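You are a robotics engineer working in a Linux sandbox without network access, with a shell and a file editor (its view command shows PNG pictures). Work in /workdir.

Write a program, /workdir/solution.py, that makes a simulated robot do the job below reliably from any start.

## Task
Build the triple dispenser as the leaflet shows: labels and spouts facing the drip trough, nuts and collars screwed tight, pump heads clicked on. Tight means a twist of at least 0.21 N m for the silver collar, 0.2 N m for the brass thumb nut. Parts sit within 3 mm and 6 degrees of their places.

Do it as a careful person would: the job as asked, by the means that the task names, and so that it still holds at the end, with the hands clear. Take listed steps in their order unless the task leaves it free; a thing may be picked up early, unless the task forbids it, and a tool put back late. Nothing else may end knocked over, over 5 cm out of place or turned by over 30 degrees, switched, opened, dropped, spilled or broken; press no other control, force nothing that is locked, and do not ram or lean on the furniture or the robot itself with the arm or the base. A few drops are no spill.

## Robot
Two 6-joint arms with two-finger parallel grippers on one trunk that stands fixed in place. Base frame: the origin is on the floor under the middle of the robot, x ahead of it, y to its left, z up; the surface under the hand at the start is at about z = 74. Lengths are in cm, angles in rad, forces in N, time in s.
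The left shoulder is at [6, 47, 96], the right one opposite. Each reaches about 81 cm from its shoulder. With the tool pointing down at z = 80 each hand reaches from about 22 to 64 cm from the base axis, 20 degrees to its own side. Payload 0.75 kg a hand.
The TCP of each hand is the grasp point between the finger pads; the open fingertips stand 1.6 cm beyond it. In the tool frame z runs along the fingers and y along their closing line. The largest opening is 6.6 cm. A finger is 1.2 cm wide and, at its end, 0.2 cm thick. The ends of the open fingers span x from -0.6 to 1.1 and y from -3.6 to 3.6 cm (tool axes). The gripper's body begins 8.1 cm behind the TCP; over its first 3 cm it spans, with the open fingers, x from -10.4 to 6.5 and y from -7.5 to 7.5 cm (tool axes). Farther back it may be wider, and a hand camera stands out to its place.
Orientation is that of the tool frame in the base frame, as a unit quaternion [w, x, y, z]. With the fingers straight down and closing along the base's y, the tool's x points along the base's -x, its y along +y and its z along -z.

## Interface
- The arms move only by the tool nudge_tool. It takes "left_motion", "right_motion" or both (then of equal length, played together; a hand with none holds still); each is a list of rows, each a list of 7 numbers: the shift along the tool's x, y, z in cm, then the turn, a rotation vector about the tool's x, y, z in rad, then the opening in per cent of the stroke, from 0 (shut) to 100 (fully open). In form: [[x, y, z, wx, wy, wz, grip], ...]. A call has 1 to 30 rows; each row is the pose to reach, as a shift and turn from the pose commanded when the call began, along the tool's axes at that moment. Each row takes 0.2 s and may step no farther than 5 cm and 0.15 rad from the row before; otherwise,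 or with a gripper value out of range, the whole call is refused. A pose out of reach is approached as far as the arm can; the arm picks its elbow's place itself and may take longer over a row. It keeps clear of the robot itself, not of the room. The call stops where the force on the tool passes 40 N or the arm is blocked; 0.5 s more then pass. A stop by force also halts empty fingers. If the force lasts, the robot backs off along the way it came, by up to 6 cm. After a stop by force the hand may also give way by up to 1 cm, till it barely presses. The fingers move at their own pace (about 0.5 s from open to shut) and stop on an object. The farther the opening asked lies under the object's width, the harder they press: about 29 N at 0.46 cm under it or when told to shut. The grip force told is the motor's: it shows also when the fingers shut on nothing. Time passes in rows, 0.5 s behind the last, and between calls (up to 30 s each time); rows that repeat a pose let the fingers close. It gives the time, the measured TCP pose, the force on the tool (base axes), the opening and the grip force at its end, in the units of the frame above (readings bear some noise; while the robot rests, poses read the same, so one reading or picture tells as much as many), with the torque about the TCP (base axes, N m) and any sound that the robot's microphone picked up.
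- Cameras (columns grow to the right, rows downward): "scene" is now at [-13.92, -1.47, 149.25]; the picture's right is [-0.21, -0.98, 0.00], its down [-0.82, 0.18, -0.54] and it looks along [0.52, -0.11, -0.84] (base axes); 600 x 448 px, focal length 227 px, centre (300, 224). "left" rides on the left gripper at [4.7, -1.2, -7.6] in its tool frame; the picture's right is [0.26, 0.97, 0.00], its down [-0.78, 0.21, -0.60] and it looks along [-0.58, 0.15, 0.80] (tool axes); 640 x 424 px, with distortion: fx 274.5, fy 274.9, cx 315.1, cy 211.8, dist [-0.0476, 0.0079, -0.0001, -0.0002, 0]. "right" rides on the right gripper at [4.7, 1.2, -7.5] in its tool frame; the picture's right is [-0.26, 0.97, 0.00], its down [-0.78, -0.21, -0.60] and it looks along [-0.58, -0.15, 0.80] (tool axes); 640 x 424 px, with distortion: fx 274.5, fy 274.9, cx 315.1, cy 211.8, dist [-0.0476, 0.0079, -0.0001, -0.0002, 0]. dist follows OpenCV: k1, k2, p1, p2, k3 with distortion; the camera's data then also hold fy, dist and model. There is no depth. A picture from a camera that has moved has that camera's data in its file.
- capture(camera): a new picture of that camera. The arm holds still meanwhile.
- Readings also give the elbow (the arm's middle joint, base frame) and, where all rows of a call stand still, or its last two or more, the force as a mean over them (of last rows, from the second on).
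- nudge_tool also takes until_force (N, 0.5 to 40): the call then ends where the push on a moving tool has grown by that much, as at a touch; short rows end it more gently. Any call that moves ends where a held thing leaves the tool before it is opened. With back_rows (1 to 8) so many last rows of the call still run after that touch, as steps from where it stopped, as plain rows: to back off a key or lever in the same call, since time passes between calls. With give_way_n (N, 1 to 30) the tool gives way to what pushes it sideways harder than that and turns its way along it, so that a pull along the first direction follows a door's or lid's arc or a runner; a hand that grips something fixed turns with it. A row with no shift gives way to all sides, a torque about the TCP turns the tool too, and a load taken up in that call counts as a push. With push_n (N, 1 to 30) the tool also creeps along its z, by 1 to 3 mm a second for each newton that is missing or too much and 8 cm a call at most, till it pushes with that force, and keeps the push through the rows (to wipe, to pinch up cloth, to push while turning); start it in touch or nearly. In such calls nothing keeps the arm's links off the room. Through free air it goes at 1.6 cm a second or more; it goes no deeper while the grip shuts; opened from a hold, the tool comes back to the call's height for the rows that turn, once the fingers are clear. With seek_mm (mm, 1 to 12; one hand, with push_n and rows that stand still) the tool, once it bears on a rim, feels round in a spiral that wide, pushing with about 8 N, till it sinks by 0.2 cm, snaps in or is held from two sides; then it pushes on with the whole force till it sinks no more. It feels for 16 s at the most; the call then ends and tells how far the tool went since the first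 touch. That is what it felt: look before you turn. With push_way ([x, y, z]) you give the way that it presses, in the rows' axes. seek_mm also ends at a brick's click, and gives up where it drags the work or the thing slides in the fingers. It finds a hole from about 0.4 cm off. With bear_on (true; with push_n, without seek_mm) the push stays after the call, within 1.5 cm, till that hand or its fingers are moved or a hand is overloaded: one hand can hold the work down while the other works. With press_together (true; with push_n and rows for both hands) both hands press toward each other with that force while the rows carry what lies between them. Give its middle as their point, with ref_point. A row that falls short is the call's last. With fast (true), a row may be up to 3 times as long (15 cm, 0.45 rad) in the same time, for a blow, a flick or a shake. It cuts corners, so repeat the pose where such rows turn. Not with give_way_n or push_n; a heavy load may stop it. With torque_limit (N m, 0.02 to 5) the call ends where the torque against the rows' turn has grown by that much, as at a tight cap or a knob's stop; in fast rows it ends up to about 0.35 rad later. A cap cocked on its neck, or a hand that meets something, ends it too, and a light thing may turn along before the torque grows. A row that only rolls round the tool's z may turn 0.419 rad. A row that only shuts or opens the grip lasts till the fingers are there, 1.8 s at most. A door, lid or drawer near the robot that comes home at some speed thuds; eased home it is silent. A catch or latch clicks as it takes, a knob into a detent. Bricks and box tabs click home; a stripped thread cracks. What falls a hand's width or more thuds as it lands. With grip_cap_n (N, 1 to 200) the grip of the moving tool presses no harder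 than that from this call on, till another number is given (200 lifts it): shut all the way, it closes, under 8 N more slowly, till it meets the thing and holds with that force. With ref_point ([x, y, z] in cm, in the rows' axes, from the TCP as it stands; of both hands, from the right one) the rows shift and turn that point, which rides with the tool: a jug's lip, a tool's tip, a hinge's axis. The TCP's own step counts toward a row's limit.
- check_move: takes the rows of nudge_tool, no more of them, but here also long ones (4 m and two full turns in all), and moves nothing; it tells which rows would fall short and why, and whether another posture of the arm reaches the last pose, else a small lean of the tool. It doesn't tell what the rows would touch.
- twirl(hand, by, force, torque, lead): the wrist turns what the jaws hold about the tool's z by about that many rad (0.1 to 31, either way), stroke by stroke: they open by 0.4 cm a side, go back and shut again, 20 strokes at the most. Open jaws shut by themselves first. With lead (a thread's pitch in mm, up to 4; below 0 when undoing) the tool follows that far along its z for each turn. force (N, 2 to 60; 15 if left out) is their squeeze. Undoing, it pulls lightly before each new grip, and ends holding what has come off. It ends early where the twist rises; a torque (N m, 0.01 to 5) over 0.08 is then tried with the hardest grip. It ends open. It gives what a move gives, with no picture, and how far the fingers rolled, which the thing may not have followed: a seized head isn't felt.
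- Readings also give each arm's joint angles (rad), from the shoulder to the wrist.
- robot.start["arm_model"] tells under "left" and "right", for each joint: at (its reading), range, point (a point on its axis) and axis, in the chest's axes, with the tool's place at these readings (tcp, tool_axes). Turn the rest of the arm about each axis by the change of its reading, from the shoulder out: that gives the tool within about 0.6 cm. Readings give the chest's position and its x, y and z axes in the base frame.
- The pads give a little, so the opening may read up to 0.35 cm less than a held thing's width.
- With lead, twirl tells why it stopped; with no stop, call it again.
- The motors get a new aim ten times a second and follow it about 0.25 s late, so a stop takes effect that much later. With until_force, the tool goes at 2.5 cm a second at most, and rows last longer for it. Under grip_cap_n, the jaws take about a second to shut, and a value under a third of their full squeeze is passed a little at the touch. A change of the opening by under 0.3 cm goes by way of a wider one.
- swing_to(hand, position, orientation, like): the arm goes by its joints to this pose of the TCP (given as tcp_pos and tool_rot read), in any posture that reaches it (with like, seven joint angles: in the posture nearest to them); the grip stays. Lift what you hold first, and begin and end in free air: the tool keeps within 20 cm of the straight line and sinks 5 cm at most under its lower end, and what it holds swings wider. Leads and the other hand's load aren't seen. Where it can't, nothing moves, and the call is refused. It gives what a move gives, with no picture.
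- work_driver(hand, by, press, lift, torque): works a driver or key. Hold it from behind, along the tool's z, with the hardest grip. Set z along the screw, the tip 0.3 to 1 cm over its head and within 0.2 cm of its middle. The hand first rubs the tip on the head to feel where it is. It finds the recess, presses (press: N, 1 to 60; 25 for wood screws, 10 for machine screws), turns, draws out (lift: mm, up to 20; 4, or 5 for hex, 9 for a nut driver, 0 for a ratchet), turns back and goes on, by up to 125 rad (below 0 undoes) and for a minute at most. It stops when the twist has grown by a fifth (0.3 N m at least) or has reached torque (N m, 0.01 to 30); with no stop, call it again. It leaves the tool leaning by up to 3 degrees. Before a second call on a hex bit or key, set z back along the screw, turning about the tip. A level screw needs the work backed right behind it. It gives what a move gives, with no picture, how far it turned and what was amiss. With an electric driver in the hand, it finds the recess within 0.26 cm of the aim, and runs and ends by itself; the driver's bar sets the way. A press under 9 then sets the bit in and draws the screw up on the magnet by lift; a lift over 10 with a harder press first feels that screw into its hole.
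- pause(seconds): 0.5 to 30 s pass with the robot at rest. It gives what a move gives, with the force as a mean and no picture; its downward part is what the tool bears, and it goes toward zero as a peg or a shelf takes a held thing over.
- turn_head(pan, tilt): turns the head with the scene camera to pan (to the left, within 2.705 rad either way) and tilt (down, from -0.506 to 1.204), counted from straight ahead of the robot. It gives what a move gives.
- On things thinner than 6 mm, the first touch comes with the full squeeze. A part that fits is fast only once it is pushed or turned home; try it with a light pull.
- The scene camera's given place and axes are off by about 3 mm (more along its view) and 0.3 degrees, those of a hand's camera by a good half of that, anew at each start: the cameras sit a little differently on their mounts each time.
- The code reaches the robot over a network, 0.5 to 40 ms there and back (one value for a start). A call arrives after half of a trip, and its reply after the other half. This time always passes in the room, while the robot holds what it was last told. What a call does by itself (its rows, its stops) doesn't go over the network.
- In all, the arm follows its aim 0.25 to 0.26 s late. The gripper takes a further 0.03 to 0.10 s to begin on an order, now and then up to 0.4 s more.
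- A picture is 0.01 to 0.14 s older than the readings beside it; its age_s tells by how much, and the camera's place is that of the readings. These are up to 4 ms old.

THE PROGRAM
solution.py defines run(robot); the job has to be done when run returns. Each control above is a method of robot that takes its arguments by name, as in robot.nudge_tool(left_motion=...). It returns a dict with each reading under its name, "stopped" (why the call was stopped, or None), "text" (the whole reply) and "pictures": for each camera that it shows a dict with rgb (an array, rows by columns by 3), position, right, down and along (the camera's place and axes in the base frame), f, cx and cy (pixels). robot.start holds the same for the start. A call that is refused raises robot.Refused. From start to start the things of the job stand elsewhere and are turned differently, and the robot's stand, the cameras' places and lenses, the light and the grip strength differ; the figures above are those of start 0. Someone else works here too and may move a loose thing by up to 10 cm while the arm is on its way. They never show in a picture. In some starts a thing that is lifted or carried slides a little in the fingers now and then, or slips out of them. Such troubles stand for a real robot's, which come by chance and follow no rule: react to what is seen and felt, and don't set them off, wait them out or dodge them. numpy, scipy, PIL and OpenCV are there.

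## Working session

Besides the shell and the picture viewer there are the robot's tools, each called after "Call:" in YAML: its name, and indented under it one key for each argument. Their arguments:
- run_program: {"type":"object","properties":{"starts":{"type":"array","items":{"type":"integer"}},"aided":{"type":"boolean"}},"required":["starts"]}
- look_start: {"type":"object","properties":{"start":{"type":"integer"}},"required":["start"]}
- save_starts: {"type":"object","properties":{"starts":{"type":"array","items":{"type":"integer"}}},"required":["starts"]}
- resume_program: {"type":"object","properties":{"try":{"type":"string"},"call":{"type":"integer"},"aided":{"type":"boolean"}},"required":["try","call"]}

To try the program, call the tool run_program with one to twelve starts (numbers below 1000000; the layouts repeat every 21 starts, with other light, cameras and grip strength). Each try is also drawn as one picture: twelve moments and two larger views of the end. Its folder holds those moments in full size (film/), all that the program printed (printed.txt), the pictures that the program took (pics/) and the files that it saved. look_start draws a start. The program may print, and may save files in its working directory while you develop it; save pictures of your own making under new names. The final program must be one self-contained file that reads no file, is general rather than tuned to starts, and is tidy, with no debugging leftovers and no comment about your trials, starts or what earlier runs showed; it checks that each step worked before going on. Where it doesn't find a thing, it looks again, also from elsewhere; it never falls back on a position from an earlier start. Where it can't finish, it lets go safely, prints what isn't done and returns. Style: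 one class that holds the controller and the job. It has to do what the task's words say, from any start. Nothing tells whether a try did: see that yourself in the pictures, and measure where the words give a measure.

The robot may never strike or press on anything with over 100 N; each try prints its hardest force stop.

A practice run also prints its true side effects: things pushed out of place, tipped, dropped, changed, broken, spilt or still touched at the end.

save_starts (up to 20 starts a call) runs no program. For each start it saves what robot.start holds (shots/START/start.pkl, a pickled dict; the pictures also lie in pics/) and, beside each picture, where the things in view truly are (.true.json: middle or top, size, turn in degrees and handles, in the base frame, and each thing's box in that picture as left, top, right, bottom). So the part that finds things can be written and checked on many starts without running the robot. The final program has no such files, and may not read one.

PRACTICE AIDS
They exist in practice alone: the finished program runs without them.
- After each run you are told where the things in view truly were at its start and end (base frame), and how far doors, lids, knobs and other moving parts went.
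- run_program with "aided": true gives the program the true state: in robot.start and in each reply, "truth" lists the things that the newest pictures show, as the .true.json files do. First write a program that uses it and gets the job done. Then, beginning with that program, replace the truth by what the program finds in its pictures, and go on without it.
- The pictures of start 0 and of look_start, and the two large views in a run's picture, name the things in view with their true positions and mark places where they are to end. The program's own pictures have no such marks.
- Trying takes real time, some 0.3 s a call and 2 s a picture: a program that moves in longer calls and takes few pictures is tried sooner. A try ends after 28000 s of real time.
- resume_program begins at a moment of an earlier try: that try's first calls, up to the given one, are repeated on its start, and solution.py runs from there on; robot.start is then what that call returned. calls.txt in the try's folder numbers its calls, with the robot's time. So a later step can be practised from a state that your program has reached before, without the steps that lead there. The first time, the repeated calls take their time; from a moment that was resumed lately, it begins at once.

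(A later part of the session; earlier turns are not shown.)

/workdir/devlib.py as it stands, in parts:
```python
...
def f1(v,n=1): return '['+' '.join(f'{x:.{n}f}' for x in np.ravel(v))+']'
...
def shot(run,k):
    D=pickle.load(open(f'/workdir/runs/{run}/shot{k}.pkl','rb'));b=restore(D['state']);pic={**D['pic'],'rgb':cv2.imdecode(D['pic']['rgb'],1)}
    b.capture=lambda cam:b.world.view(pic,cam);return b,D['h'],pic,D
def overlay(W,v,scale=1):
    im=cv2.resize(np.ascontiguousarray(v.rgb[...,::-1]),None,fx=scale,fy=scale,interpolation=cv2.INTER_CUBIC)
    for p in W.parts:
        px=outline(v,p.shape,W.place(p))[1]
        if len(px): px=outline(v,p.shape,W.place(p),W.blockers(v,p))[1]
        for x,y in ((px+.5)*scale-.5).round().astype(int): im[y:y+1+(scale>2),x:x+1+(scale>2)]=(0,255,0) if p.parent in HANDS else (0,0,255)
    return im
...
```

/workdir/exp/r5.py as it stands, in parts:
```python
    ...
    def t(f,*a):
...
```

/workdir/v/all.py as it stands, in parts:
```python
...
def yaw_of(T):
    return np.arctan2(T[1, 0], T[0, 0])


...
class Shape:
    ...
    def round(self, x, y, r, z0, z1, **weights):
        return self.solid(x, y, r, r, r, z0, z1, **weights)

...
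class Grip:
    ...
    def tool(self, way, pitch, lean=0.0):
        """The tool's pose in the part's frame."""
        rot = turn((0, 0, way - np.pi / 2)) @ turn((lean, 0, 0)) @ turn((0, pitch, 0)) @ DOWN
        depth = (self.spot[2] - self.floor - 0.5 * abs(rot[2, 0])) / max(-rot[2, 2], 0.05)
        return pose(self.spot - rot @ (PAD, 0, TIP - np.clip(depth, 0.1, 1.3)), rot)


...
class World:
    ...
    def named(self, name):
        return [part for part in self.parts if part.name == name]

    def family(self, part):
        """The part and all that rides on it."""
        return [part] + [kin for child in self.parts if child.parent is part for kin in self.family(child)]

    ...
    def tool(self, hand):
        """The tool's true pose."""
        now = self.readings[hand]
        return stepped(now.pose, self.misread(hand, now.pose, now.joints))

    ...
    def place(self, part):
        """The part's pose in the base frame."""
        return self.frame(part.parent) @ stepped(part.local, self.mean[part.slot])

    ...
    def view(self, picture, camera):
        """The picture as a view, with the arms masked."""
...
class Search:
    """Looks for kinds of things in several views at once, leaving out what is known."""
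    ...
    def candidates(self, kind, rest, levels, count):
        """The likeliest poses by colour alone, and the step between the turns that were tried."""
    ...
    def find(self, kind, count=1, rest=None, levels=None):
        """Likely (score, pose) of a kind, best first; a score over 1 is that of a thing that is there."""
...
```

```bash
cd /workdir && cat src/h_plan.py src/a_geom.py; cat exp/dev.py
```

```text
# ------------------------------------------------------------------ planning

REACH, HOVER = 60.1, 3.5
BODY = (Shape().filler(-30, 19.3, -60, 60, 60, 83.6)
        .round(6, 47, 11.5, 80, 89).round(6, 47, 7, 89, 102).round(6, -47, 11.5, 80, 89).round(6, -47, 7, 89, 102))


@lru_cache(64)
def gripper_balls(width):
    """The gripper as balls (x, y, z, radius) in the tool's frame."""
    finger = [(1.8, y, -4.5, 1.1) for y in (1.3, 2.1)]
    for d in (0.14, 0.7, 1.4, 2.2, 3.1, 4.2, 5.5, 7.0):
        r = 0.12 + 0.163 * d
        finger += [(x, 0.098 * d + r, TIP - d, r) for x in np.linspace(r - 0.17 - 0.357 * d, 0.8 + 0.205 * d - r, 3)]
    finger = np.array(finger) + (0, width / 2, 0, 0)
    rail = [(x, y, -8.8, 1.5) for x in (-0.8, 0.8) for y in np.linspace(-6.4, 6.4, 7)]
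    camera = [(5.3, y, z, 1.35) for y in (-2.3, 0, 2.3) for z in (-8.4, -11)]
    housing = [(x, y, -10.9, 1.6) for x in (-9.4, -6.5, -3.5) for y in (-1.2, 1.2)] + [(-8.5, 0, -12.5, 2.6)]
    wrist = [(0, 0, z, 4) for z in (-13, -17, -21)]
    return np.vstack([finger, finger * (1, -1, 1, 1), rail, camera, housing, wrist])


class Room:
    """What stands in the way of one arm."""

    def __init__(self, world, hand, without=(), extra=()):
        self.hand = hand
        self.things = [(part.shape, inv(world.place(part))) for part in world.parts
                       if part not in without and part.parent not in HANDS]
        self.things += [(shape, inv(T)) for shape, T in extra] + [(BODY, np.eye(4))] * (hand is not None and BODY not in without)

    def distance(self, points, radii=0.0, table=True, enough=3.0):
        """How far the balls are from the nearest thing, up to enough."""
        radii = np.broadcast_to(radii, len(points))
        out = np.minimum(points[:, 2] - radii - TABLE if table else np.full(len(points), enough), enough)
        for shape, back in self.things:
            local = apply(back, points)
            near = np.flatnonzero(np.maximum(shape.box[0] - local, local - shape.box[1]).max(1) < radii + enough)
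            if len(near):
                out[near] = np.minimum(out[near], shape.distance(local[near]) - radii[near])
        return out

    def clearance(self, tools, width, load=None, table=True):
        """For each tool pose the room around the fingertips or the load, and around the rest of the arm."""
        balls = gripper_balls(width)
        if load is not None:
            balls = np.vstack([balls, np.c_[load, np.zeros(len(load))]])
        is_tip = np.r_[(balls[:, 2] > -1.0) | (balls[:, 3] == 0), [False] * 4]
        points = []
        for T in tools:
            q = joints_for(self.hand, T)
            fore = turn((0, 0, q[0])) @ turn((0, q[1] + q[2], 0))[:, 2]
            points += [apply(T, balls[:, :3]), wrist_of(T) - np.outer((5, 10, 15, 20), fore)]
        radii = np.tile(np.r_[balls[:, 3], [4] * 4], len(tools))
        room = self.distance(np.vstack(points), radii, table).reshape(len(tools), -1)
        return room[:, is_tip].min(1), room[:, ~is_tip].min(1)


def strain(hand, T, limit=REACH):
    """How awkward a tool pose is for the arm; infinite where it is not reached."""
    q = posture(hand, T)
    span = norm(wrist_of(T) - SHOULDER[hand])
    if q is None or span > limit:
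        return np.inf
    return 0.12 * max(span - 57.5, 0) ** 2 + 2 * max(0.6 - q[4], 0) + 0.5 * max(abs(q[5]) - 2.2, 0) + 0.1 * np.abs(q[[3, 5]]).sum()


def routes(hand, start, goal):
    """Ways from one tool pose to another, the lowest first: up, across and down."""
    relative = Rotation.from_matrix(goal[:3, :3] @ start[:3, :3].T).as_quat()
    twist = wrap(2 * np.arctan2(relative[2], relative[3]))
    rest = turn_of(turn((0, 0, -twist)) @ goal[:3, :3] @ start[:3, :3].T)
    begin, end = wrist_of(start), wrist_of(goal)

    def raised(wrist, level):
        out = np.r_[wrist[:2], max(wrist[2], level)] - SHOULDER[hand]
        out[:2] *= min(1, np.sqrt(max(norm(wrist - SHOULDER[hand]), 59.7) ** 2 - out[2] ** 2) / norm(out[:2]))
        return out + SHOULDER[hand]

    for level in (0, *np.arange(min(begin[2], end[2]) + 3, 138, 3.0)):
        for spin in (twist, twist - np.sign(twist + 1e-9) * 2 * np.pi):
            keys = np.array([begin, raised(begin, level), raised(end, level), end])
            lengths = np.linalg.norm(np.diff(keys, axis=0), axis=1) + 1e-6
            lengths[1] = max(lengths[1], 25 * (abs(spin) + norm(rest)))
            marks = np.r_[0, np.cumsum(lengths)]
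            tools, last = [], None
            for at in np.linspace(0, marks[-1], 2 + int(marks[-1] / 1.6)):
                share = np.clip((at - marks[1]) / lengths[1], 0, 1)
                rot = turn((0, 0, share * spin)) @ turn(share * rest) @ start[:3, :3]
                T = pose(np.array([np.interp(at, marks, keys[:, k]) for k in range(3)]) + HAND * rot[:, 2], rot)
                q = joints_for(hand, T)
                if q is None or q[4] < 0.12 or abs(q[5]) > 3.02 or (last is not None and np.abs(q - last).max() > 0.6):
                    break
                tools.append(T)
                last = q
            else:
                yield tools
                break


def pitch_cost(pitch):
    return (pitch / 25) ** 2 + abs(pitch) / 40


def reach_cost(hand, points):
    """For each point the least cost of pitching the tool so that it gets there."""
    pitch = np.arange(0, 57, 7)[:, None]
    off = points - SHOULDER[hand]
    span = np.hypot(np.hypot(*off[:, :2].T) - HAND * np.sin(np.radians(pitch)), off[:, 2] + HAND * np.cos(np.radians(pitch)))
    return np.where(span > REACH, np.inf, pitch_cost(pitch) + 0.12 * np.maximum(span - 57.5, 0) ** 2).min(0)


class Hold:
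    """One hand's grasp of a part: the grip, and the tool's pose in the part's frame, as it lies and once lifted."""

    def __init__(self, hand, grip, tool, lifted, pitch=0, lean=0):
        self.hand, self.grip, self.tool, self.lifted, self.pitch = hand, grip, tool, lifted, abs(pitch)
        self.cost = grip.cost + pitch_cost(pitch) + 20 * abs(lean)


@cache
def holds_of(kind, firm=CARRYING):
    return [Hold(hand, grip, grip.tool(way, np.radians(pitch), lean), grip.tool(way, np.radians(pitch)), pitch, lean)
            for grip in kind.grips if grip.firm >= firm for way in grip.ways for lean in grip.leans for hand in HANDS
            for pitch in range(-grip.steepest, grip.steepest + 1, 7)]


class Seat:
    """A part's place on another part.

    catches are the heights over it at which the part may catch on its way down. A part with a thread
    of some pitch comes to rest at the height where that begins.
    """

    def __init__(self, parent, spot, catches, thread=0.0, pitch=0.0, clicks=False):
        self.parent, self.local, self.catches = parent, pose(spot), catches
        self.thread, self.pitch, self.clicks = thread, pitch, clicks


class Station:
    """Where a part is picked up or set down: poses of which any will do, and the straight rise over them."""

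    def __init__(self, world, part, poses, rise=HOVER, picking=False):
        self.part, self.poses, self.rise, self.picking = part, np.array(poses), rise, picking
        self.rooms = {hand: Room(world, hand, world.family(part)) for hand in HANDS}
        self.known = {}

    def tool(self, hold):
        return hold.tool if self.picking else hold.lifted

    def bounds(self, hold):
        """For each pose a lower bound of the hold's cost, from the reach alone."""
        wrists = self.poses[:, :3, :3] @ wrist_of(self.tool(hold)) + self.poses[:, :3, 3] - SHOULDER[hold.hand]
        span = np.maximum(np.linalg.norm(wrists, axis=1), np.linalg.norm(wrists + self.rise * UP, axis=1))
        return np.where(span > REACH, np.inf, 0.12 * np.maximum(span - 57.5, 0) ** 2)

    def best(self, hold):
        """The hold's least cost here, and the pose that has it."""
        if hold not in self.known:
            tools = self.poses @ self.tool(hold)
            strains = [strain(hold.hand, T) if bound < np.inf else bound for T, bound in zip(tools, self.bounds(hold))]
            self.known[hold] = cheapest(zip(strains, self.poses), lambda T: self.cost(hold, T))
        return self.known[hold]

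    def cost(self, hold, T):
        tools = [shifted(T @ self.tool(hold), UP * up) for up in np.linspace(0, self.rise, 3)]
        cost = max(strain(hold.hand, tool) for tool in tools)
        if cost == np.inf or abs(joints_for(hold.hand, tools[0])[5] - joints_for(hold.hand, tools[2])[5]) > 1:
            return np.inf
        opening = hold.grip.opening if self.picking else hold.grip.loose
        balls = gripper_balls(opening)
        low = apply(tools[0], balls[:, :3])[:, 2] - balls[:, 3] - TABLE
        is_body = balls[:, 2] < -1.0
        own = self.part.shape.distance(apply(hold.tool, balls[is_body, :3])) - balls[is_body, 3]
        if low[is_body].min() < 0.3 or own.min() < -0.05:
            return np.inf
        tips, body = (room.min() for room in self.rooms[hold.hand].clearance(tools, opening, table=False))
        if tips < -0.02 or body < 0.3:
            return np.inf
        high = wrist_of(tools[0]) + UP * max(TABLE + 16 - T[2, 3], 0) * (not self.picking)
        cost += 0.8 * max(norm(high - SHOULDER[hold.hand]) - 60, 0)
        return cost + 0.5 * max(1.5 - min(body, low[is_body].min()), 0) ** 2 + 2 * max(0.25 - tips, 0)


def cheapest(options, cost):
    """The least cost and its option; options are (lower bound of the cost, option)."""
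    best, chosen = np.inf, None
    for bound, option in sorted(options, key=lambda o: o[0]):
        if bound >= best - 0.05:
            break
        value = cost(option)
        if value < best:
            best, chosen = value, option
    return best, chosen


def best_hold(holds, stations, limit=np.inf):
    """The least cost of a hold that serves at all the stations, and that hold."""
    def cost(hold):
        total = hold.cost
        for station in stations:
            total += station.best(hold)[0] if total < np.inf else 0
        return total

    bounds = [hold.cost + sum(station.bounds(hold).min() for station in stations) for hold in holds]
    return cheapest([option for option in zip(bounds, holds) if option[0] < limit], cost)


def free_spots(world, part, keep_out=()):
    """Poses on the table at which a part could be put by, and how much room each leaves around it."""
    x, y = np.meshgrid(np.arange(10.0, 85), np.arange(-75.0, 76), indexing="ij")
    room = Room(world, None, world.family(part), keep_out)
    free = room.distance(np.c_[x.ravel(), y.ravel(), np.full(x.size, TABLE + 1)], table=False, enough=9).reshape(x.shape)
    free = np.minimum(free, world.from_edge(np.stack([x, y], -1)) + 0.5)
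    spots = np.mgrid[25:65:2.5, -58:59:2.5].reshape(2, -1).T
    corners = part.shape.corners.reshape(-1, 3)
    if part.kind.alike == 2:
        yaws, margin = np.arange(8) * np.pi / 8, corners[:, 1].max()
        spine = np.outer(np.linspace(-1, 1, 13), (corners[:, 0].max() - margin / 2, 0, 0))
    else:
        yaws, margin, spine = [0.0], np.hypot(*corners[:, :2].T).max(), np.zeros((1, 3))
    out = []
    for yaw in yaws:
        cells = spots[:, None] + apply(standing(0, 0, yaw), spine)[:, :2] - (x[0, 0], y[0, 0])
        around = ndimage.map_coordinates(free, cells.transpose(2, 0, 1), order=1).min(1) - margin
        out += [(standing(*spot, yaw), left) for spot, left in zip(spots, around) if left > 1.5]
    return out
from functools import cache, cached_property, lru_cache

import cv2
import numpy as np
from scipy import ndimage
from scipy.linalg import block_diag
from scipy.spatial.transform import Rotation

TABLE = 74.0
UP = np.array([0.0, 0.0, 1.0])
DOWN = np.diag([-1.0, 1.0, -1.0])


# ------------------------------------------------------------------ poses

def turn(vec):
    """Rotation matrix of a rotation vector."""
    return cv2.Rodrigues(np.asarray(vec, float))[0]


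def turn_of(rot):
    """Rotation vector of a rotation matrix."""
    return Rotation.from_matrix(rot).as_rotvec()


def pose(pos=(0, 0, 0), rot=None):
    out = np.eye(4)
    out[:3, 3] = pos
    if rot is not None:
        out[:3, :3] = rot
    return out


def standing(x, y, yaw=0.0, z=TABLE):
    return pose((x, y, z), turn((0, 0, yaw)))


def inv(T):
    return pose(-T[:3, :3].T @ T[:3, 3], T[:3, :3].T)


def apply(T, pts):
    return np.asarray(pts, float) @ T[:3, :3].T + T[:3, 3]


def shifted(T, by):
    return pose(T[:3, 3] + by, T[:3, :3])


def stepped(T, step, pivot=None):
    """T shifted by step[:3] and turned by step[3:] about a pivot, both in the outer frame."""
    pivot = T[:3, 3] if pivot is None else pivot
    rot = turn(step[3:])
    return pose(rot @ (T[:3, 3] - pivot) + pivot + step[:3], rot @ T[:3, :3])


def gap(A, B):
    """The step that takes pose A to pose B."""
    return np.r_[B[:3, 3] - A[:3, 3], turn_of(B[:3, :3] @ A[:3, :3].T)]


def nearest_on(path, T):
    """The pose on a path of poses that lies nearest to T."""
    between = [stepped(A, gap(A, B) * share) for A, B in zip(path, path[1:]) for share in np.linspace(0, 1, 6)]
    return min(between, key=lambda B: norm(gap(B, T) * (1, 1, 1, 3, 3, 3)))


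def spins(T, count):
    """T turned about its own z in count equal steps."""
    return [T @ pose(rot=turn((0, 0, 2 * np.pi * k / count))) for k in range(count)]


def yaw_of(T):
    return np.arctan2(T[1, 0], T[0, 0])


def wrap(angle, period=2 * np.pi):
    return (angle + period / 2) % period - period / 2


def norm(vec):
    return float(np.linalg.norm(vec))
import pickle,time,os,traceback,re
NAME={'dispenser rack':'rack','shampoo bottle':'shampoo','white pump':'pump','conditioner bottle':'conditioner','body wash bottle':'body wash','spacer sleeve':'sleeve','lock bar':'bar','drip trough':'trough','drip grid':'grid','silver collar':'collar','black pump head':'head','brass thumb nut':'nut'}
cv2.setNumThreads(1)
def f1(v,n=1): return '['+' '.join(f'{x:.{n}f}' for x in np.ravel(v))+']'
class Spy:
    def __init__(s,robot,owner): s.r=robot;s.o=owner;s.start=robot.start;s.n=0;s.clock=0;s.truth=None;s.Refused=robot.Refused;s.seen=set()
    def __getattr__(s,k):
        f=getattr(s.r,k)
        def g(**a):
            s.n+=1;r=f(**a);s.clock=r.get('clock',s.clock);s.truth=r.get('truth',s.truth) if k=='capture' else s.truth;s.reply=r
            t=r.get('text','');h='left' if 'left_motion' in a else 'right'
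            snd=[l for l in t.splitlines() if l.startswith('heard')]
            opt={x:y for x,y in a.items() if 'motion' not in x}
            if k=='nudge_tool' and (r.get('stopped') or snd or 'torque_limit' in a or 'seek_mm' in a):
                st=r.get('stopped') or '';key=re.sub(r'[\d.]+','',st)
                if key in s.seen: st=re.sub(r'stopped in row (\d+) \(\w+ hand\): (.{0,18}).*',r'r\1 \2',st)
                s.seen.add(key)
                s.o.say('     !',*[f'{x[:3]}={y}' for x,y in opt.items()],f"/{len(a[h+'_motion'])}",st,*snd,'F',f1(r[h+'_ft_force'],0),f"M{r[h+'_wrist_torque'][2]:.2f}")
            elif k!='nudge_tool' and (r.get('stopped') or snd): s.o.say('     !',k,r.get('stopped'),*snd)
            for l in t.splitlines():
                key=re.sub(r'[\d.-]+','',l)[:40]
                if not l.startswith(('left_','right_','chest','head','clock','stopped in','heard')) and key not in s.seen and k!='capture': s.seen.add(key);s.o.say('  NEW',k,l[:200])
            if k=='twirl' or a.get('seek_mm'): s.o.say('  TEXT',[l for l in t.splitlines() if not l.startswith(('left_','right_','chest','head','clock'))])
            return r
        return g
class Dev(Builder):
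    def __init__(s,robot):
        s.f=open('log.txt','w');s.plays=[];s.k=0;s.step='';s.short=[];s.shots=[]
        super().__init__(robot);s.robot=Spy(robot,s)
    def say(s,*a): print(f'{s.robot.clock:5.0f} c{s.robot.n}',*a,file=s.f,flush=True)
    def state(s):
        W=s.world;ix=lambda p:W.parts.index(p) if isinstance(p,Part) else p
        return dict(mean=W.mean,cov=W.cov,table=W.table,parts=[(p.name,p.slot,ix(p.parent),p.local,p.faces,p.fitted,p.grip and p.kind.grips.index(p.grip)) for p in W.parts],aim=s.aim,grip=s.grip,learned=s.learned,rd={h:vars(r) for h,r in W.readings.items()},n=s.robot.n,lost=[ix(p) for p in s.lost])
    def play(s,hand,aims,**o):
        a0,q0=s.aim[hand],s.joints(hand);r=super().play(hand,aims,**o);h=s.world.load(hand)
        s.plays.append(dict(adrift=hand in s.adrift,h=hand,n=s.robot.n,t=s.robot.clock,a0=joints_for(hand,a0),q0=q0,aims=[joints_for(hand,T) for T in aims],q=s.joints(hand),stop=r['stopped'],load=h and h.name,step=s.step,f=s.world.readings[hand].force,o=o,fn=[x.name for x in traceback.extract_stack()[-8:-1]]));return r
    def mark(s,name):
        pickle.dump(s.plays,open('plays.pkl','wb'))
        pickle.dump(s.state(),open(f'state{s.robot.n}.pkl','wb'));s.say('==',name)
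    def true_of(s,p):
        T=s.world.place(p);c=[]
        for t in s.robot.truth or []:
            if NAME.get(t['name'])==p.name:
                X=standing(*t['centre'][:2],np.radians(t['yaw']),t['foot_top_z'][0])@pose((0,1.7*(p.name=='head'),0));c.append((norm(gap(T,X)[:3]),X))
        c=[x for x in c if x[0]<4 or len(s.world.named(p.name))==1]
        return min(c,key=lambda a:a[0])[1] if c else None
    def err(s,p):
        X=s.true_of(p)
        if X is None: return '-'
        T=s.world.place(p);return f1((T-X)[:3,3],2)+(f'{np.degrees(wrap(yaw_of(T)-yaw_of(X),2*np.pi/p.kind.alike)):.0f}' if p.kind.alike else '')
    def capture(s,camera):
        r=s.robot.capture(camera=camera);s.k+=1;s.pic=r['pictures'][camera]
        if os.path.exists('/workdir/KEEP'): pickle.dump(dict(h=camera,pic={**s.pic,'rgb':cv2.imencode('.png',s.pic['rgb'])[1]},truth=r.get('truth'),state=s.state()),open(f'shot{s.k}.pkl','wb'))
        return s.world.view(s.pic,camera)
    def overlay(s,v,text):
        W=s.world;im=np.ascontiguousarray(v.rgb[...,::-1])
        for p in W.parts:
            px=outline(v,p.shape,W.place(p))[1]
            if len(px): px=outline(v,p.shape,W.place(p),W.blockers(v,p))[1]
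            for x,y in px.round().astype(int): im[y,x]=(0,255,0) if p.parent in HANDS else (0,0,255)
        cv2.putText(im,f'{s.k} {text}',(4,418),0,.6,(0,255,255),2);cv2.imwrite(f'o{s.k:03}.jpg',im,[1,92])
    def look(s,hand,part=None):
        ok=super().look(hand,part);W=s.world;h=W.load(hand) or W.load(other(hand));p=h or part;seat=getattr(s,'seat',None)
        s.say(f'   #{s.k}',hand[0],'' if ok else 'NOT SEEN',p and p.name,p and s.err(p),*(['rack',s.err(s.rack)] if s.robot.truth else []),*([s.off(h,seat)] if h and seat else []),*([f'h {s.height(s.thing,seat):.2f}'] if s.step.startswith('screw') else []))
        s.overlay(s.view,f'{s.step}');return ok
    def grasp(s,part,hold,source,*a):
        s.seat=None;s.step='grasp '+part.name;s.say('grasp',part.name,hold.hand,hold.pitch,part.kind.grips.index(hold.grip),f'{hold.cost:.1f}',f1(s.world.place(part)[:3,3]));super().grasp(part,hold,source,*a);s.say('  in',f1(apply(part.local,part.grip.spot),2))
    def set_grip(s,hand,w,*a):
        r=super().set_grip(hand,w,*a)
        if w==0: s.say('  width',r,s.robot.reply[hand+'_gripper_force'])
        return r
    def set_down(s,part,poses): s.step='down '+part.name;super().set_down(part,poses);s.say('down',part.name,f1(s.world.place(part)[:3,3]));s.short.append('>'+part.name[:2])
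    def off(s,part,seat): T=s.world.place(part);g=gap(s.goal_for(part,s.seat_of(seat))@part.local,T);return f1(g[:3],2)+f1(np.degrees(g[3:]))
    def insert(s,part,seat): s.seat=seat;s.step='insert '+part.name;super().insert(part,seat)
    def screw(s,part,seat): s.seat=seat;s.thing=part;s.step='screw '+part.name;s.mark(s.step);super().screw(part,seat)
    def roll(s,hand,to,*a,**o):
        q=s.joints(hand)[5];T=s.world.tool(hand);r=super().roll(hand,to,*a,**o)
        if o: s.say(f'  rolled {s.joints(hand)[5]-q:.2f} sum {s.thing.turned+s.joints(hand)[5]-q:.1f} in',f1(apply(inv(T),s.world.place(s.thing)[:3,3]),2),'>',f1(apply(inv(s.world.tool(hand)),s.world.place(s.thing)[:3,3]),2),'w',s.world.readings[hand].width)
        return r
    def anchor(s,hand): super().anchor(hand);s.anchors=getattr(s,'anchors',0)+1
    def relax(s,hand): s.F=s.world.readings[hand].force;super().relax(hand)
    def lower(s,part,T,height,*a,**o):
        r=super().lower(part,T,height,*a,**o);F=s.world.readings[part.parent].force;s.say(f'  lower {height:.2f}',s.off(part,s.seat) if s.seat else f'{s.world.place(part)[2,3]-T[2,3]:.2f}','F',f1(F,0),*(['TOUCH',f1(s.F,0)] if r else []));return r
    def wiggle(s,part,seat,*a): super().wiggle(part,seat,*a);s.say('  wiggle',*a,s.off(part,seat));s.short.append('~')
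    def seek(s,part,*a): s.mark('seek '+part.name);s.short.append('seek:'+part.name);super().seek(part,*a);s.say('  found',f1(s.world.place(part)[:3,3]),s.err(part))
    def label_known(s,b): f=f1(b.faces);k=super().label_known(b);s.say('label',b.name,f,k);return k
    def watch(s,hand,*a): super().watch(hand,*a);s.watching or s.say('NO WITNESS')
    def recover(s,t): s.say('TROUBLE',t);s.short.append(f'<{t}>');super().recover(t)
    def fit(s,part,seat): s.mark('fit '+part.name);super().fit(part,seat);s.short.append(part.name[:2])
    def drag(s,p,lane): s.mark('drag to '+f1(lane[-1][:2,3]));super().drag(p,lane);s.say('dragged',f1(s.world.place(p)[:2,3]),f'{np.degrees(yaw_of(s.world.place(p))):.0f}');s.short.append('D')
    def assemble(s):
        s.mark('assemble');pickle.dump([(p.name,s.world.place(p),p.faces) for p in s.world.parts]+[('table',s.world.table,0)],open('world.pkl','wb'));super().assemble()
def guarded(b,f):
    t=time.time()
    try: f()
    except Trouble as e: b.short.append(f'FAIL {e}');b.say('FAIL',e)
    except Exception: b.short.append(traceback.format_exc()[-500:]);b.say(traceback.format_exc())
    b.mark('end');print(*b.short,f'| anchors {b.anchors} real {time.time()-t:.0f} cpu {time.process_time():.0f}')
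def run(robot):
    b=Dev(robot);guarded(b,b.build)
```

```bash
cd /workdir && free -m && nproc && ls runs | tail -30 && cat devlib.py && cat lq.sh && grep -n "seek\|TROUBLE\|FAIL\|found" runs/015_start10/log.txt | head -20
```

```text
               total        used        free      shared  buff/cache   available
Mem:            3984         256        3830          13          43        3728
Swap:              0           0           0
2
010_start0
010_start1
010_start10
010_start12
010_start14
010_start15
010_start3
010_start6
011_start11
011_start4
011_start9
012_start11
013_start0
013_start16
013_start17
014_start13
014_start18
014_start2
014_start7
015_start10
015_start12
015_start18
015_start2
015_start6
016_start0
017_start10
017_start16
017_start18
017_start19
017_start2
import pickle,json,sys,glob
_src=''.join(open(f).read() for f in sorted(glob.glob('/workdir/src/[a-z]_*.py')))
exec(compile(_src,'/workdir/v/all.py','exec'))
open('/workdir/v/all.py','w').write(_src)
def f1(v,n=1): return '['+' '.join(f'{x:.{n}f}' for x in np.ravel(v))+']'
def restore(S):
    b=Builder.__new__(Builder);W=b.world=World();W.mean,W.cov,W.table=S['mean'].copy(),S['cov'].copy(),S['table']
    for name,slot,par,local,faces,fitted,grip in S['parts']:
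        p=Part(KINDS[name],slot);p.local,p.faces,p.fitted=local.copy(),faces.copy(),fitted;p.grip=None if grip is None else p.kind.grips[grip];p.parent=par;W.parts.append(p)
    for p in W.parts:
        if isinstance(p.parent,int): p.parent=W.parts[p.parent]
    for h,d in S['rd'].items():
        r=Reading.__new__(Reading);r.__dict__.update(d);W.readings[h]=r
    b.aim,b.grip,b.learned=dict(S['aim']),dict(S['grip']),S['learned'];b.lost=[W.parts[i] for i in S['lost']];b.rack=W.parts[0] if W.parts else None
    b.adrift=set();b.ways={h:np.zeros(6) for h in HANDS};b.watching=None;b.heard='';b.view=None
    return b
def shot(run,k):
    D=pickle.load(open(f'/workdir/runs/{run}/shot{k}.pkl','rb'));b=restore(D['state']);pic={**D['pic'],'rgb':cv2.imdecode(D['pic']['rgb'],1)}
    b.capture=lambda cam:b.world.view(pic,cam);return b,D['h'],pic,D
def overlay(W,v,scale=1):
    im=cv2.resize(np.ascontiguousarray(v.rgb[...,::-1]),None,fx=scale,fy=scale,interpolation=cv2.INTER_CUBIC)
    for p in W.parts:
        px=outline(v,p.shape,W.place(p))[1]
        if len(px): px=outline(v,p.shape,W.place(p),W.blockers(v,p))[1]
        for x,y in ((px+.5)*scale-.5).round().astype(int): im[y:y+1+(scale>2),x:x+1+(scale>2)]=(0,255,0) if p.parent in HANDS else (0,0,255)
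    return im
def set_joints(W,h,q):
    r=Reading.__new__(Reading);r.__dict__.update(vars(W.readings[h]));r.joints=q;r.pose=tool_at(h,q);W.note(h,r)
#!/bin/bash
# lq.sh run from to  (robot seconds)
sed 's/\b0\././g;s/  */ /g;s/rack \[[^]]*\]-\?[0-9]*//g;s/; the commanded pose is now the measured one//;s/(the readings.*//' runs/$1/log.txt | awk -v a=$2 -v b=$3 '$1>=a&&$1<=b' | grep -v "${X:-zzzz}" | cut -c1-${W:-130}
130:  492 c268 TROUBLE the bar was not caught
135:  509 c281 TROUBLE the fingers do not get around the bar
141:  526 c292 TROUBLE the bar was not caught
146:  548 c304 TROUBLE the fingers do not get around the bar
148:  549 c305 TROUBLE there is no way to move the bar
150:  551 c306 TROUBLE there is no way to move the bar
151:  553 c307 FAIL there is no way to move the bar
220:  819 c480 TROUBLE the nut was not caught on its thread
268:  979 c596 TROUBLE the nut was not caught on its thread
330: 1195 c751 TROUBLE the nut was not caught on its thread
372: 1337 c853 TROUBLE the nut was not caught on its thread
474: 1645 c1055 TROUBLE the head is not where it should be
475: 1647 c1056 == seek head
476: 1692 c1080 TROUBLE the head is not to be found
477: 1692 c1080 == seek head
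478: 1739 c1104 TROUBLE the head is not to be found
479: 1739 c1104 == seek head
480: 1786 c1128 TROUBLE the head is not to be found
481: 1786 c1128 == seek head
482: 1832 c1152 TROUBLE the head is not to be found
```

```bash
cd /workdir && ./lq.sh 015_start10 1600 1700; cat ov.py; ls runs/015_start10 | grep -c shot; python3 - <<'E'
from devlib import *
for k in range(209,228):
    try: b,h,pic,D=shot('015_start10',k)
    except Exception as e: print(k,e);continue
    print(k,h,f1(b.world.tool(h)[:3,3]),[ (p.name,f1(b.world.place(p)[:3,3])) for p in b.world.named('head')], [f1(t['centre']) for t in D['truth'] or [] if 'head' in t['name']])
E
```

```text
 1601 c1024 #206 l   h .07
 1601 c1025 #207 r None None  h .09
 1609 c1030 width 3.27 33.5
 1612 c1032 ! tor=.3 /29 r5 the torque grew by F [0 -0 0] M0.02
 1612 c1032 rolled .23
 1614 c1036 #208 l   h .08
 1614 c1037 #209 r None None  h .09
 1625 c1044 width 3.37 32.6
 1628 c1046 ! tor=.3 /29 r5 the torque grew by F [-0 0 -0] M0.00
 1628 c1046 rolled .23
 1632 c1050 #210 l   h .07
 1632 c1051 #211 r None None  h .08
 1632 c1051 == fit head
 1632 c1051 grasp head right 0 0 .0 [60.5 -57.9 74.0]
 1645 c1055 #212 r NOT SEEN head - 
 1645 c1055 TROUBLE the head is not where it should be
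 1647 c1056 == seek head
 1692 c1080 TROUBLE the head is not to be found
 1692 c1080 == seek head
import sys,cv2,numpy as np
# ov.py run ids... [cols=3] [scale=1]
a=[x for x in sys.argv[1:] if '=' not in x];o=dict(x.split('=') for x in sys.argv[1:] if '=' in x);c=int(o.get('cols',3));sc=float(o.get('scale',1));ims=[];run=None
for x in a:
    if 'start' in x: run=x;continue
    im=cv2.imread(f'runs/{run}/o{int(x):03}.jpg')
    if 'crop' in o: x0,y0,x1,y1=map(int,o['crop'].split(','));im=im[y0:y1,x0:x1]
    ims.append(cv2.resize(im,None,fx=sc,fy=sc,interpolation=cv2.INTER_AREA if sc<1 else cv2.INTER_CUBIC))
ims+=[0*ims[0]]*(-len(ims)%c)
cv2.imwrite('v/a.png',np.vstack([np.hstack(ims[i:i+c]) for i in range(0,len(ims),c)]))
272
209 right [46.0 -15.3 89.2] [('head', '[43.3 -39.5 73.9]'), ('head', '[60.5 -57.9 74.0]'), ('head', '[74.1 -28.6 73.9]')] ['[72.2 -28.1 75.0]', '[62.0 -58.3 75.0]']
210 left [35.9 -0.9 99.3] [('head', '[43.3 -39.5 73.9]'), ('head', '[60.5 -57.9 74.0]'), ('head', '[74.1 -28.6 73.9]')] ['[72.2 -28.1 75.0]', '[62.0 -58.3 75.0]']
211 right [45.9 -15.6 95.5] [('head', '[43.3 -39.5 73.9]'), ('head', '[60.5 -57.9 74.0]'), ('head', '[74.1 -28.6 73.9]')] ['[72.2 -28.1 75.0]', '[62.0 -58.3 75.0]']
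212 right [60.7 -58.0 79.2] [('head', '[43.3 -39.5 73.9]'), ('head', '[60.5 -57.9 74.0]'), ('head', '[74.1 -28.6 73.9]')] ['[72.2 -28.1 75.0]', '[64.4 -52.2 75.0]']
213 right [58.4 -54.3 100.8] [('head', '[43.3 -39.5 73.9]'), ('head', '[60.5 -57.9 74.0]'), ('head', '[74.1 -28.6 73.9]')] ['[72.2 -28.1 75.0]', '[65.8 -48.5 75.0]']
214 right [60.3 -51.3 94.5] [('head', '[43.3 -39.5 73.9]'), ('head', '[60.5 -57.9 74.0]'), ('head', '[74.1 -28.6 73.9]')] ['[72.2 -28.1 75.0]', '[65.8 -48.5 75.0]']
215 right [26.8 -18.1 102.9] [('head', '[43.3 -39.5 73.9]'), ('head', '[60.5 -57.9 74.0]'), ('head', '[74.1 -28.6 73.9]')] ['[72.2 -28.1 75.0]', '[65.8 -48.5 75.0]']
216 right [49.9 -20.9 102.8] [('head', '[43.3 -39.5 73.9]'), ('head', '[60.5 -57.9 74.0]'), ('head', '[74.1 -28.6 73.9]')] ['[72.2 -28.1 75.0]', '[65.8 -48.5 75.0]']
217 right [52.0 -43.1 102.9] [('head', '[43.3 -39.5 73.9]'), ('head', '[60.5 -57.9 74.0]'), ('head', '[74.1 -28.6 73.9]')] ['[72.2 -28.1 75.0]', '[65.8 -48.5 75.0]']
218 right [38.8 -44.9 103.0] [('head', '[43.3 -39.5 73.9]'), ('head', '[60.5 -57.9 74.0]'), ('head', '[74.1 -28.6 73.9]')] ['[72.2 -28.1 75.0]', '[65.8 -48.5 75.0]']
219 right [26.9 -43.2 103.0] [('head', '[43.3 -39.5 73.9]'), ('head', '[60.5 -57.9 74.0]'), ('head', '[74.1 -28.6 73.9]')] ['[72.2 -28.1 75.0]', '[65.8 -48.5 75.0]']
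220 left [27.1 17.9 103.4] [('head', '[43.3 -39.5 73.9]'), ('head', '[60.5 -57.9 74.0]'), ('head', '[74.1 -28.6 73.9]')] ['[72.2 -28.1 75.0]', '[65.8 -48.5 75.0]']
221 left [50.0 21.0 103.0] [('head', '[43.3 -39.5 73.9]'), ('head', '[60.5 -57.9 74.0]'), ('head', '[74.1 -28.6 73.9]')] ['[72.2 -28.1 75.0]', '[65.8 -48.5 75.0]']
222 left [52.1 43.1 103.3] [('head', '[43.3 -39.5 73.9]'), ('head', '[60.5 -57.9 74.0]'), ('head', '[74.1 -28.6 73.9]')] ['[72.2 -28.1 75.0]', '[65.8 -48.5 75.0]']
223 left [39.1 45.2 103.2] [('head', '[43.3 -39.5 73.9]'), ('head', '[60.5 -57.9 74.0]'), ('head', '[74.1 -28.6 73.9]')] ['[72.2 -28.1 75.0]', '[65.8 -48.5 75.0]']
224 left [27.2 43.3 103.2] [('head', '[43.3 -39.5 73.9]'), ('head', '[60.5 -57.9 74.0]'), ('head', '[74.1 -28.6 73.9]')] ['[72.2 -28.1 75.0]', '[65.8 -48.5 75.0]']
225 right [58.1 -54.3 101.0] [('head', '[43.3 -39.5 73.9]'), ('head', '[60.5 -57.9 74.0]'), ('head', '[74.1 -28.6 73.9]')] ['[72.2 -28.1 75.0]', '[65.8 -48.5 75.0]']
226 right [60.3 -51.3 94.3] [('head', '[43.3 -39.5 73.9]'), ('head', '[60.5 -57.9 74.0]'), ('head', '[74.1 -28.6 73.9]')] ['[72.2 -28.1 75.0]', '[65.8 -48.5 75.0]']
227 right [27.0 -18.0 102.9] [('head', '[43.3 -39.5 73.9]'), ('head', '[60.5 -57.9 74.0]'), ('head', '[74.1 -28.6 73.9]')] ['[72.2 -28.1 75.0]', '[65.8 -48.5 75.0]']
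```

```bash
cd /workdir && cat > t46.py <<'E'
from devlib import *
b,h,pic,D=shot('015_start10',212);W=b.world
views=[];ims=[]
for k in (212,213,214,217):
    b2,h,pic,D=shot('015_start10',k);v=b2.world.view(pic,h);views.append(v);ims.append(overlay(b2.world,v))
cv2.imwrite('v/a.png',np.vstack([np.hstack(ims[:2]),np.hstack(ims[2:])]))
b,h,pic,D=shot('015_start10',213);W=b.world;part=b.lost[0];print(W.table)
x,y=W.place(part)[:2,3];area=x-17,x+17,y-17,y+17
for vs in (views[:1],views[:3],views):
    s=Search(W,vs,area,W.family(part))
    print([(round(c,2),f1(T[:2,3])) for c,T in s.candidates(part.kind,np.eye(4),part.kind.levels,4)[0]],[(round(c,2),f1(T[:2,3]),round(np.degrees(yaw_of(T)))) for c,T in s.find(part.kind,1)])
E
python3 t46.py
```

```text
[[ 22.652798  61.329037]
 [ 22.659367 -69.963425]
 [ 94.16324  -69.959854]
 [ 94.15668   61.33261 ]]
[(np.float32(0.49), '[62.1 -53.6]'), (np.float32(0.42), '[53.7 -68.6]'), (np.float32(0.34), '[56.8 -68.6]')] [(np.float64(0.69), '[62.5 -53.3]', 128), (np.float64(0.12), '[53.5 -68.7]', 89), (np.float64(0.09), '[57.3 -68.3]', -92)]
[(np.float32(0.59), '[64.5 -49.4]'), (np.float32(0.46), '[67.3 -48.3]'), (np.float32(0.36), '[60.7 -42.4]'), (np.float32(0.35), '[60.7 -45.5]')] [(np.float64(0.66), '[64.4 -49.3]', 107), (np.float64(0.43), '[60.5 -43.1]', 0), (np.float64(0.38), '[60.3 -46.2]', 173), (np.float64(0.21), '[68.0 -48.5]', -61)]
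[(np.float32(0.65), '[64.5 -49.4]'), (np.float32(0.49), '[67.3 -48.3]'), (np.float32(0.36), '[60.7 -42.4]'), (np.float32(0.35), '[60.7 -45.5]')] [(np.float64(0.93), '[64.3 -49.3]', 106), (np.float64(0.43), '[60.5 -43.1]', 0), (np.float64(0.38), '[60.3 -46.2]', 173), (np.float64(0.27), '[67.9 -48.6]', -58)]
```

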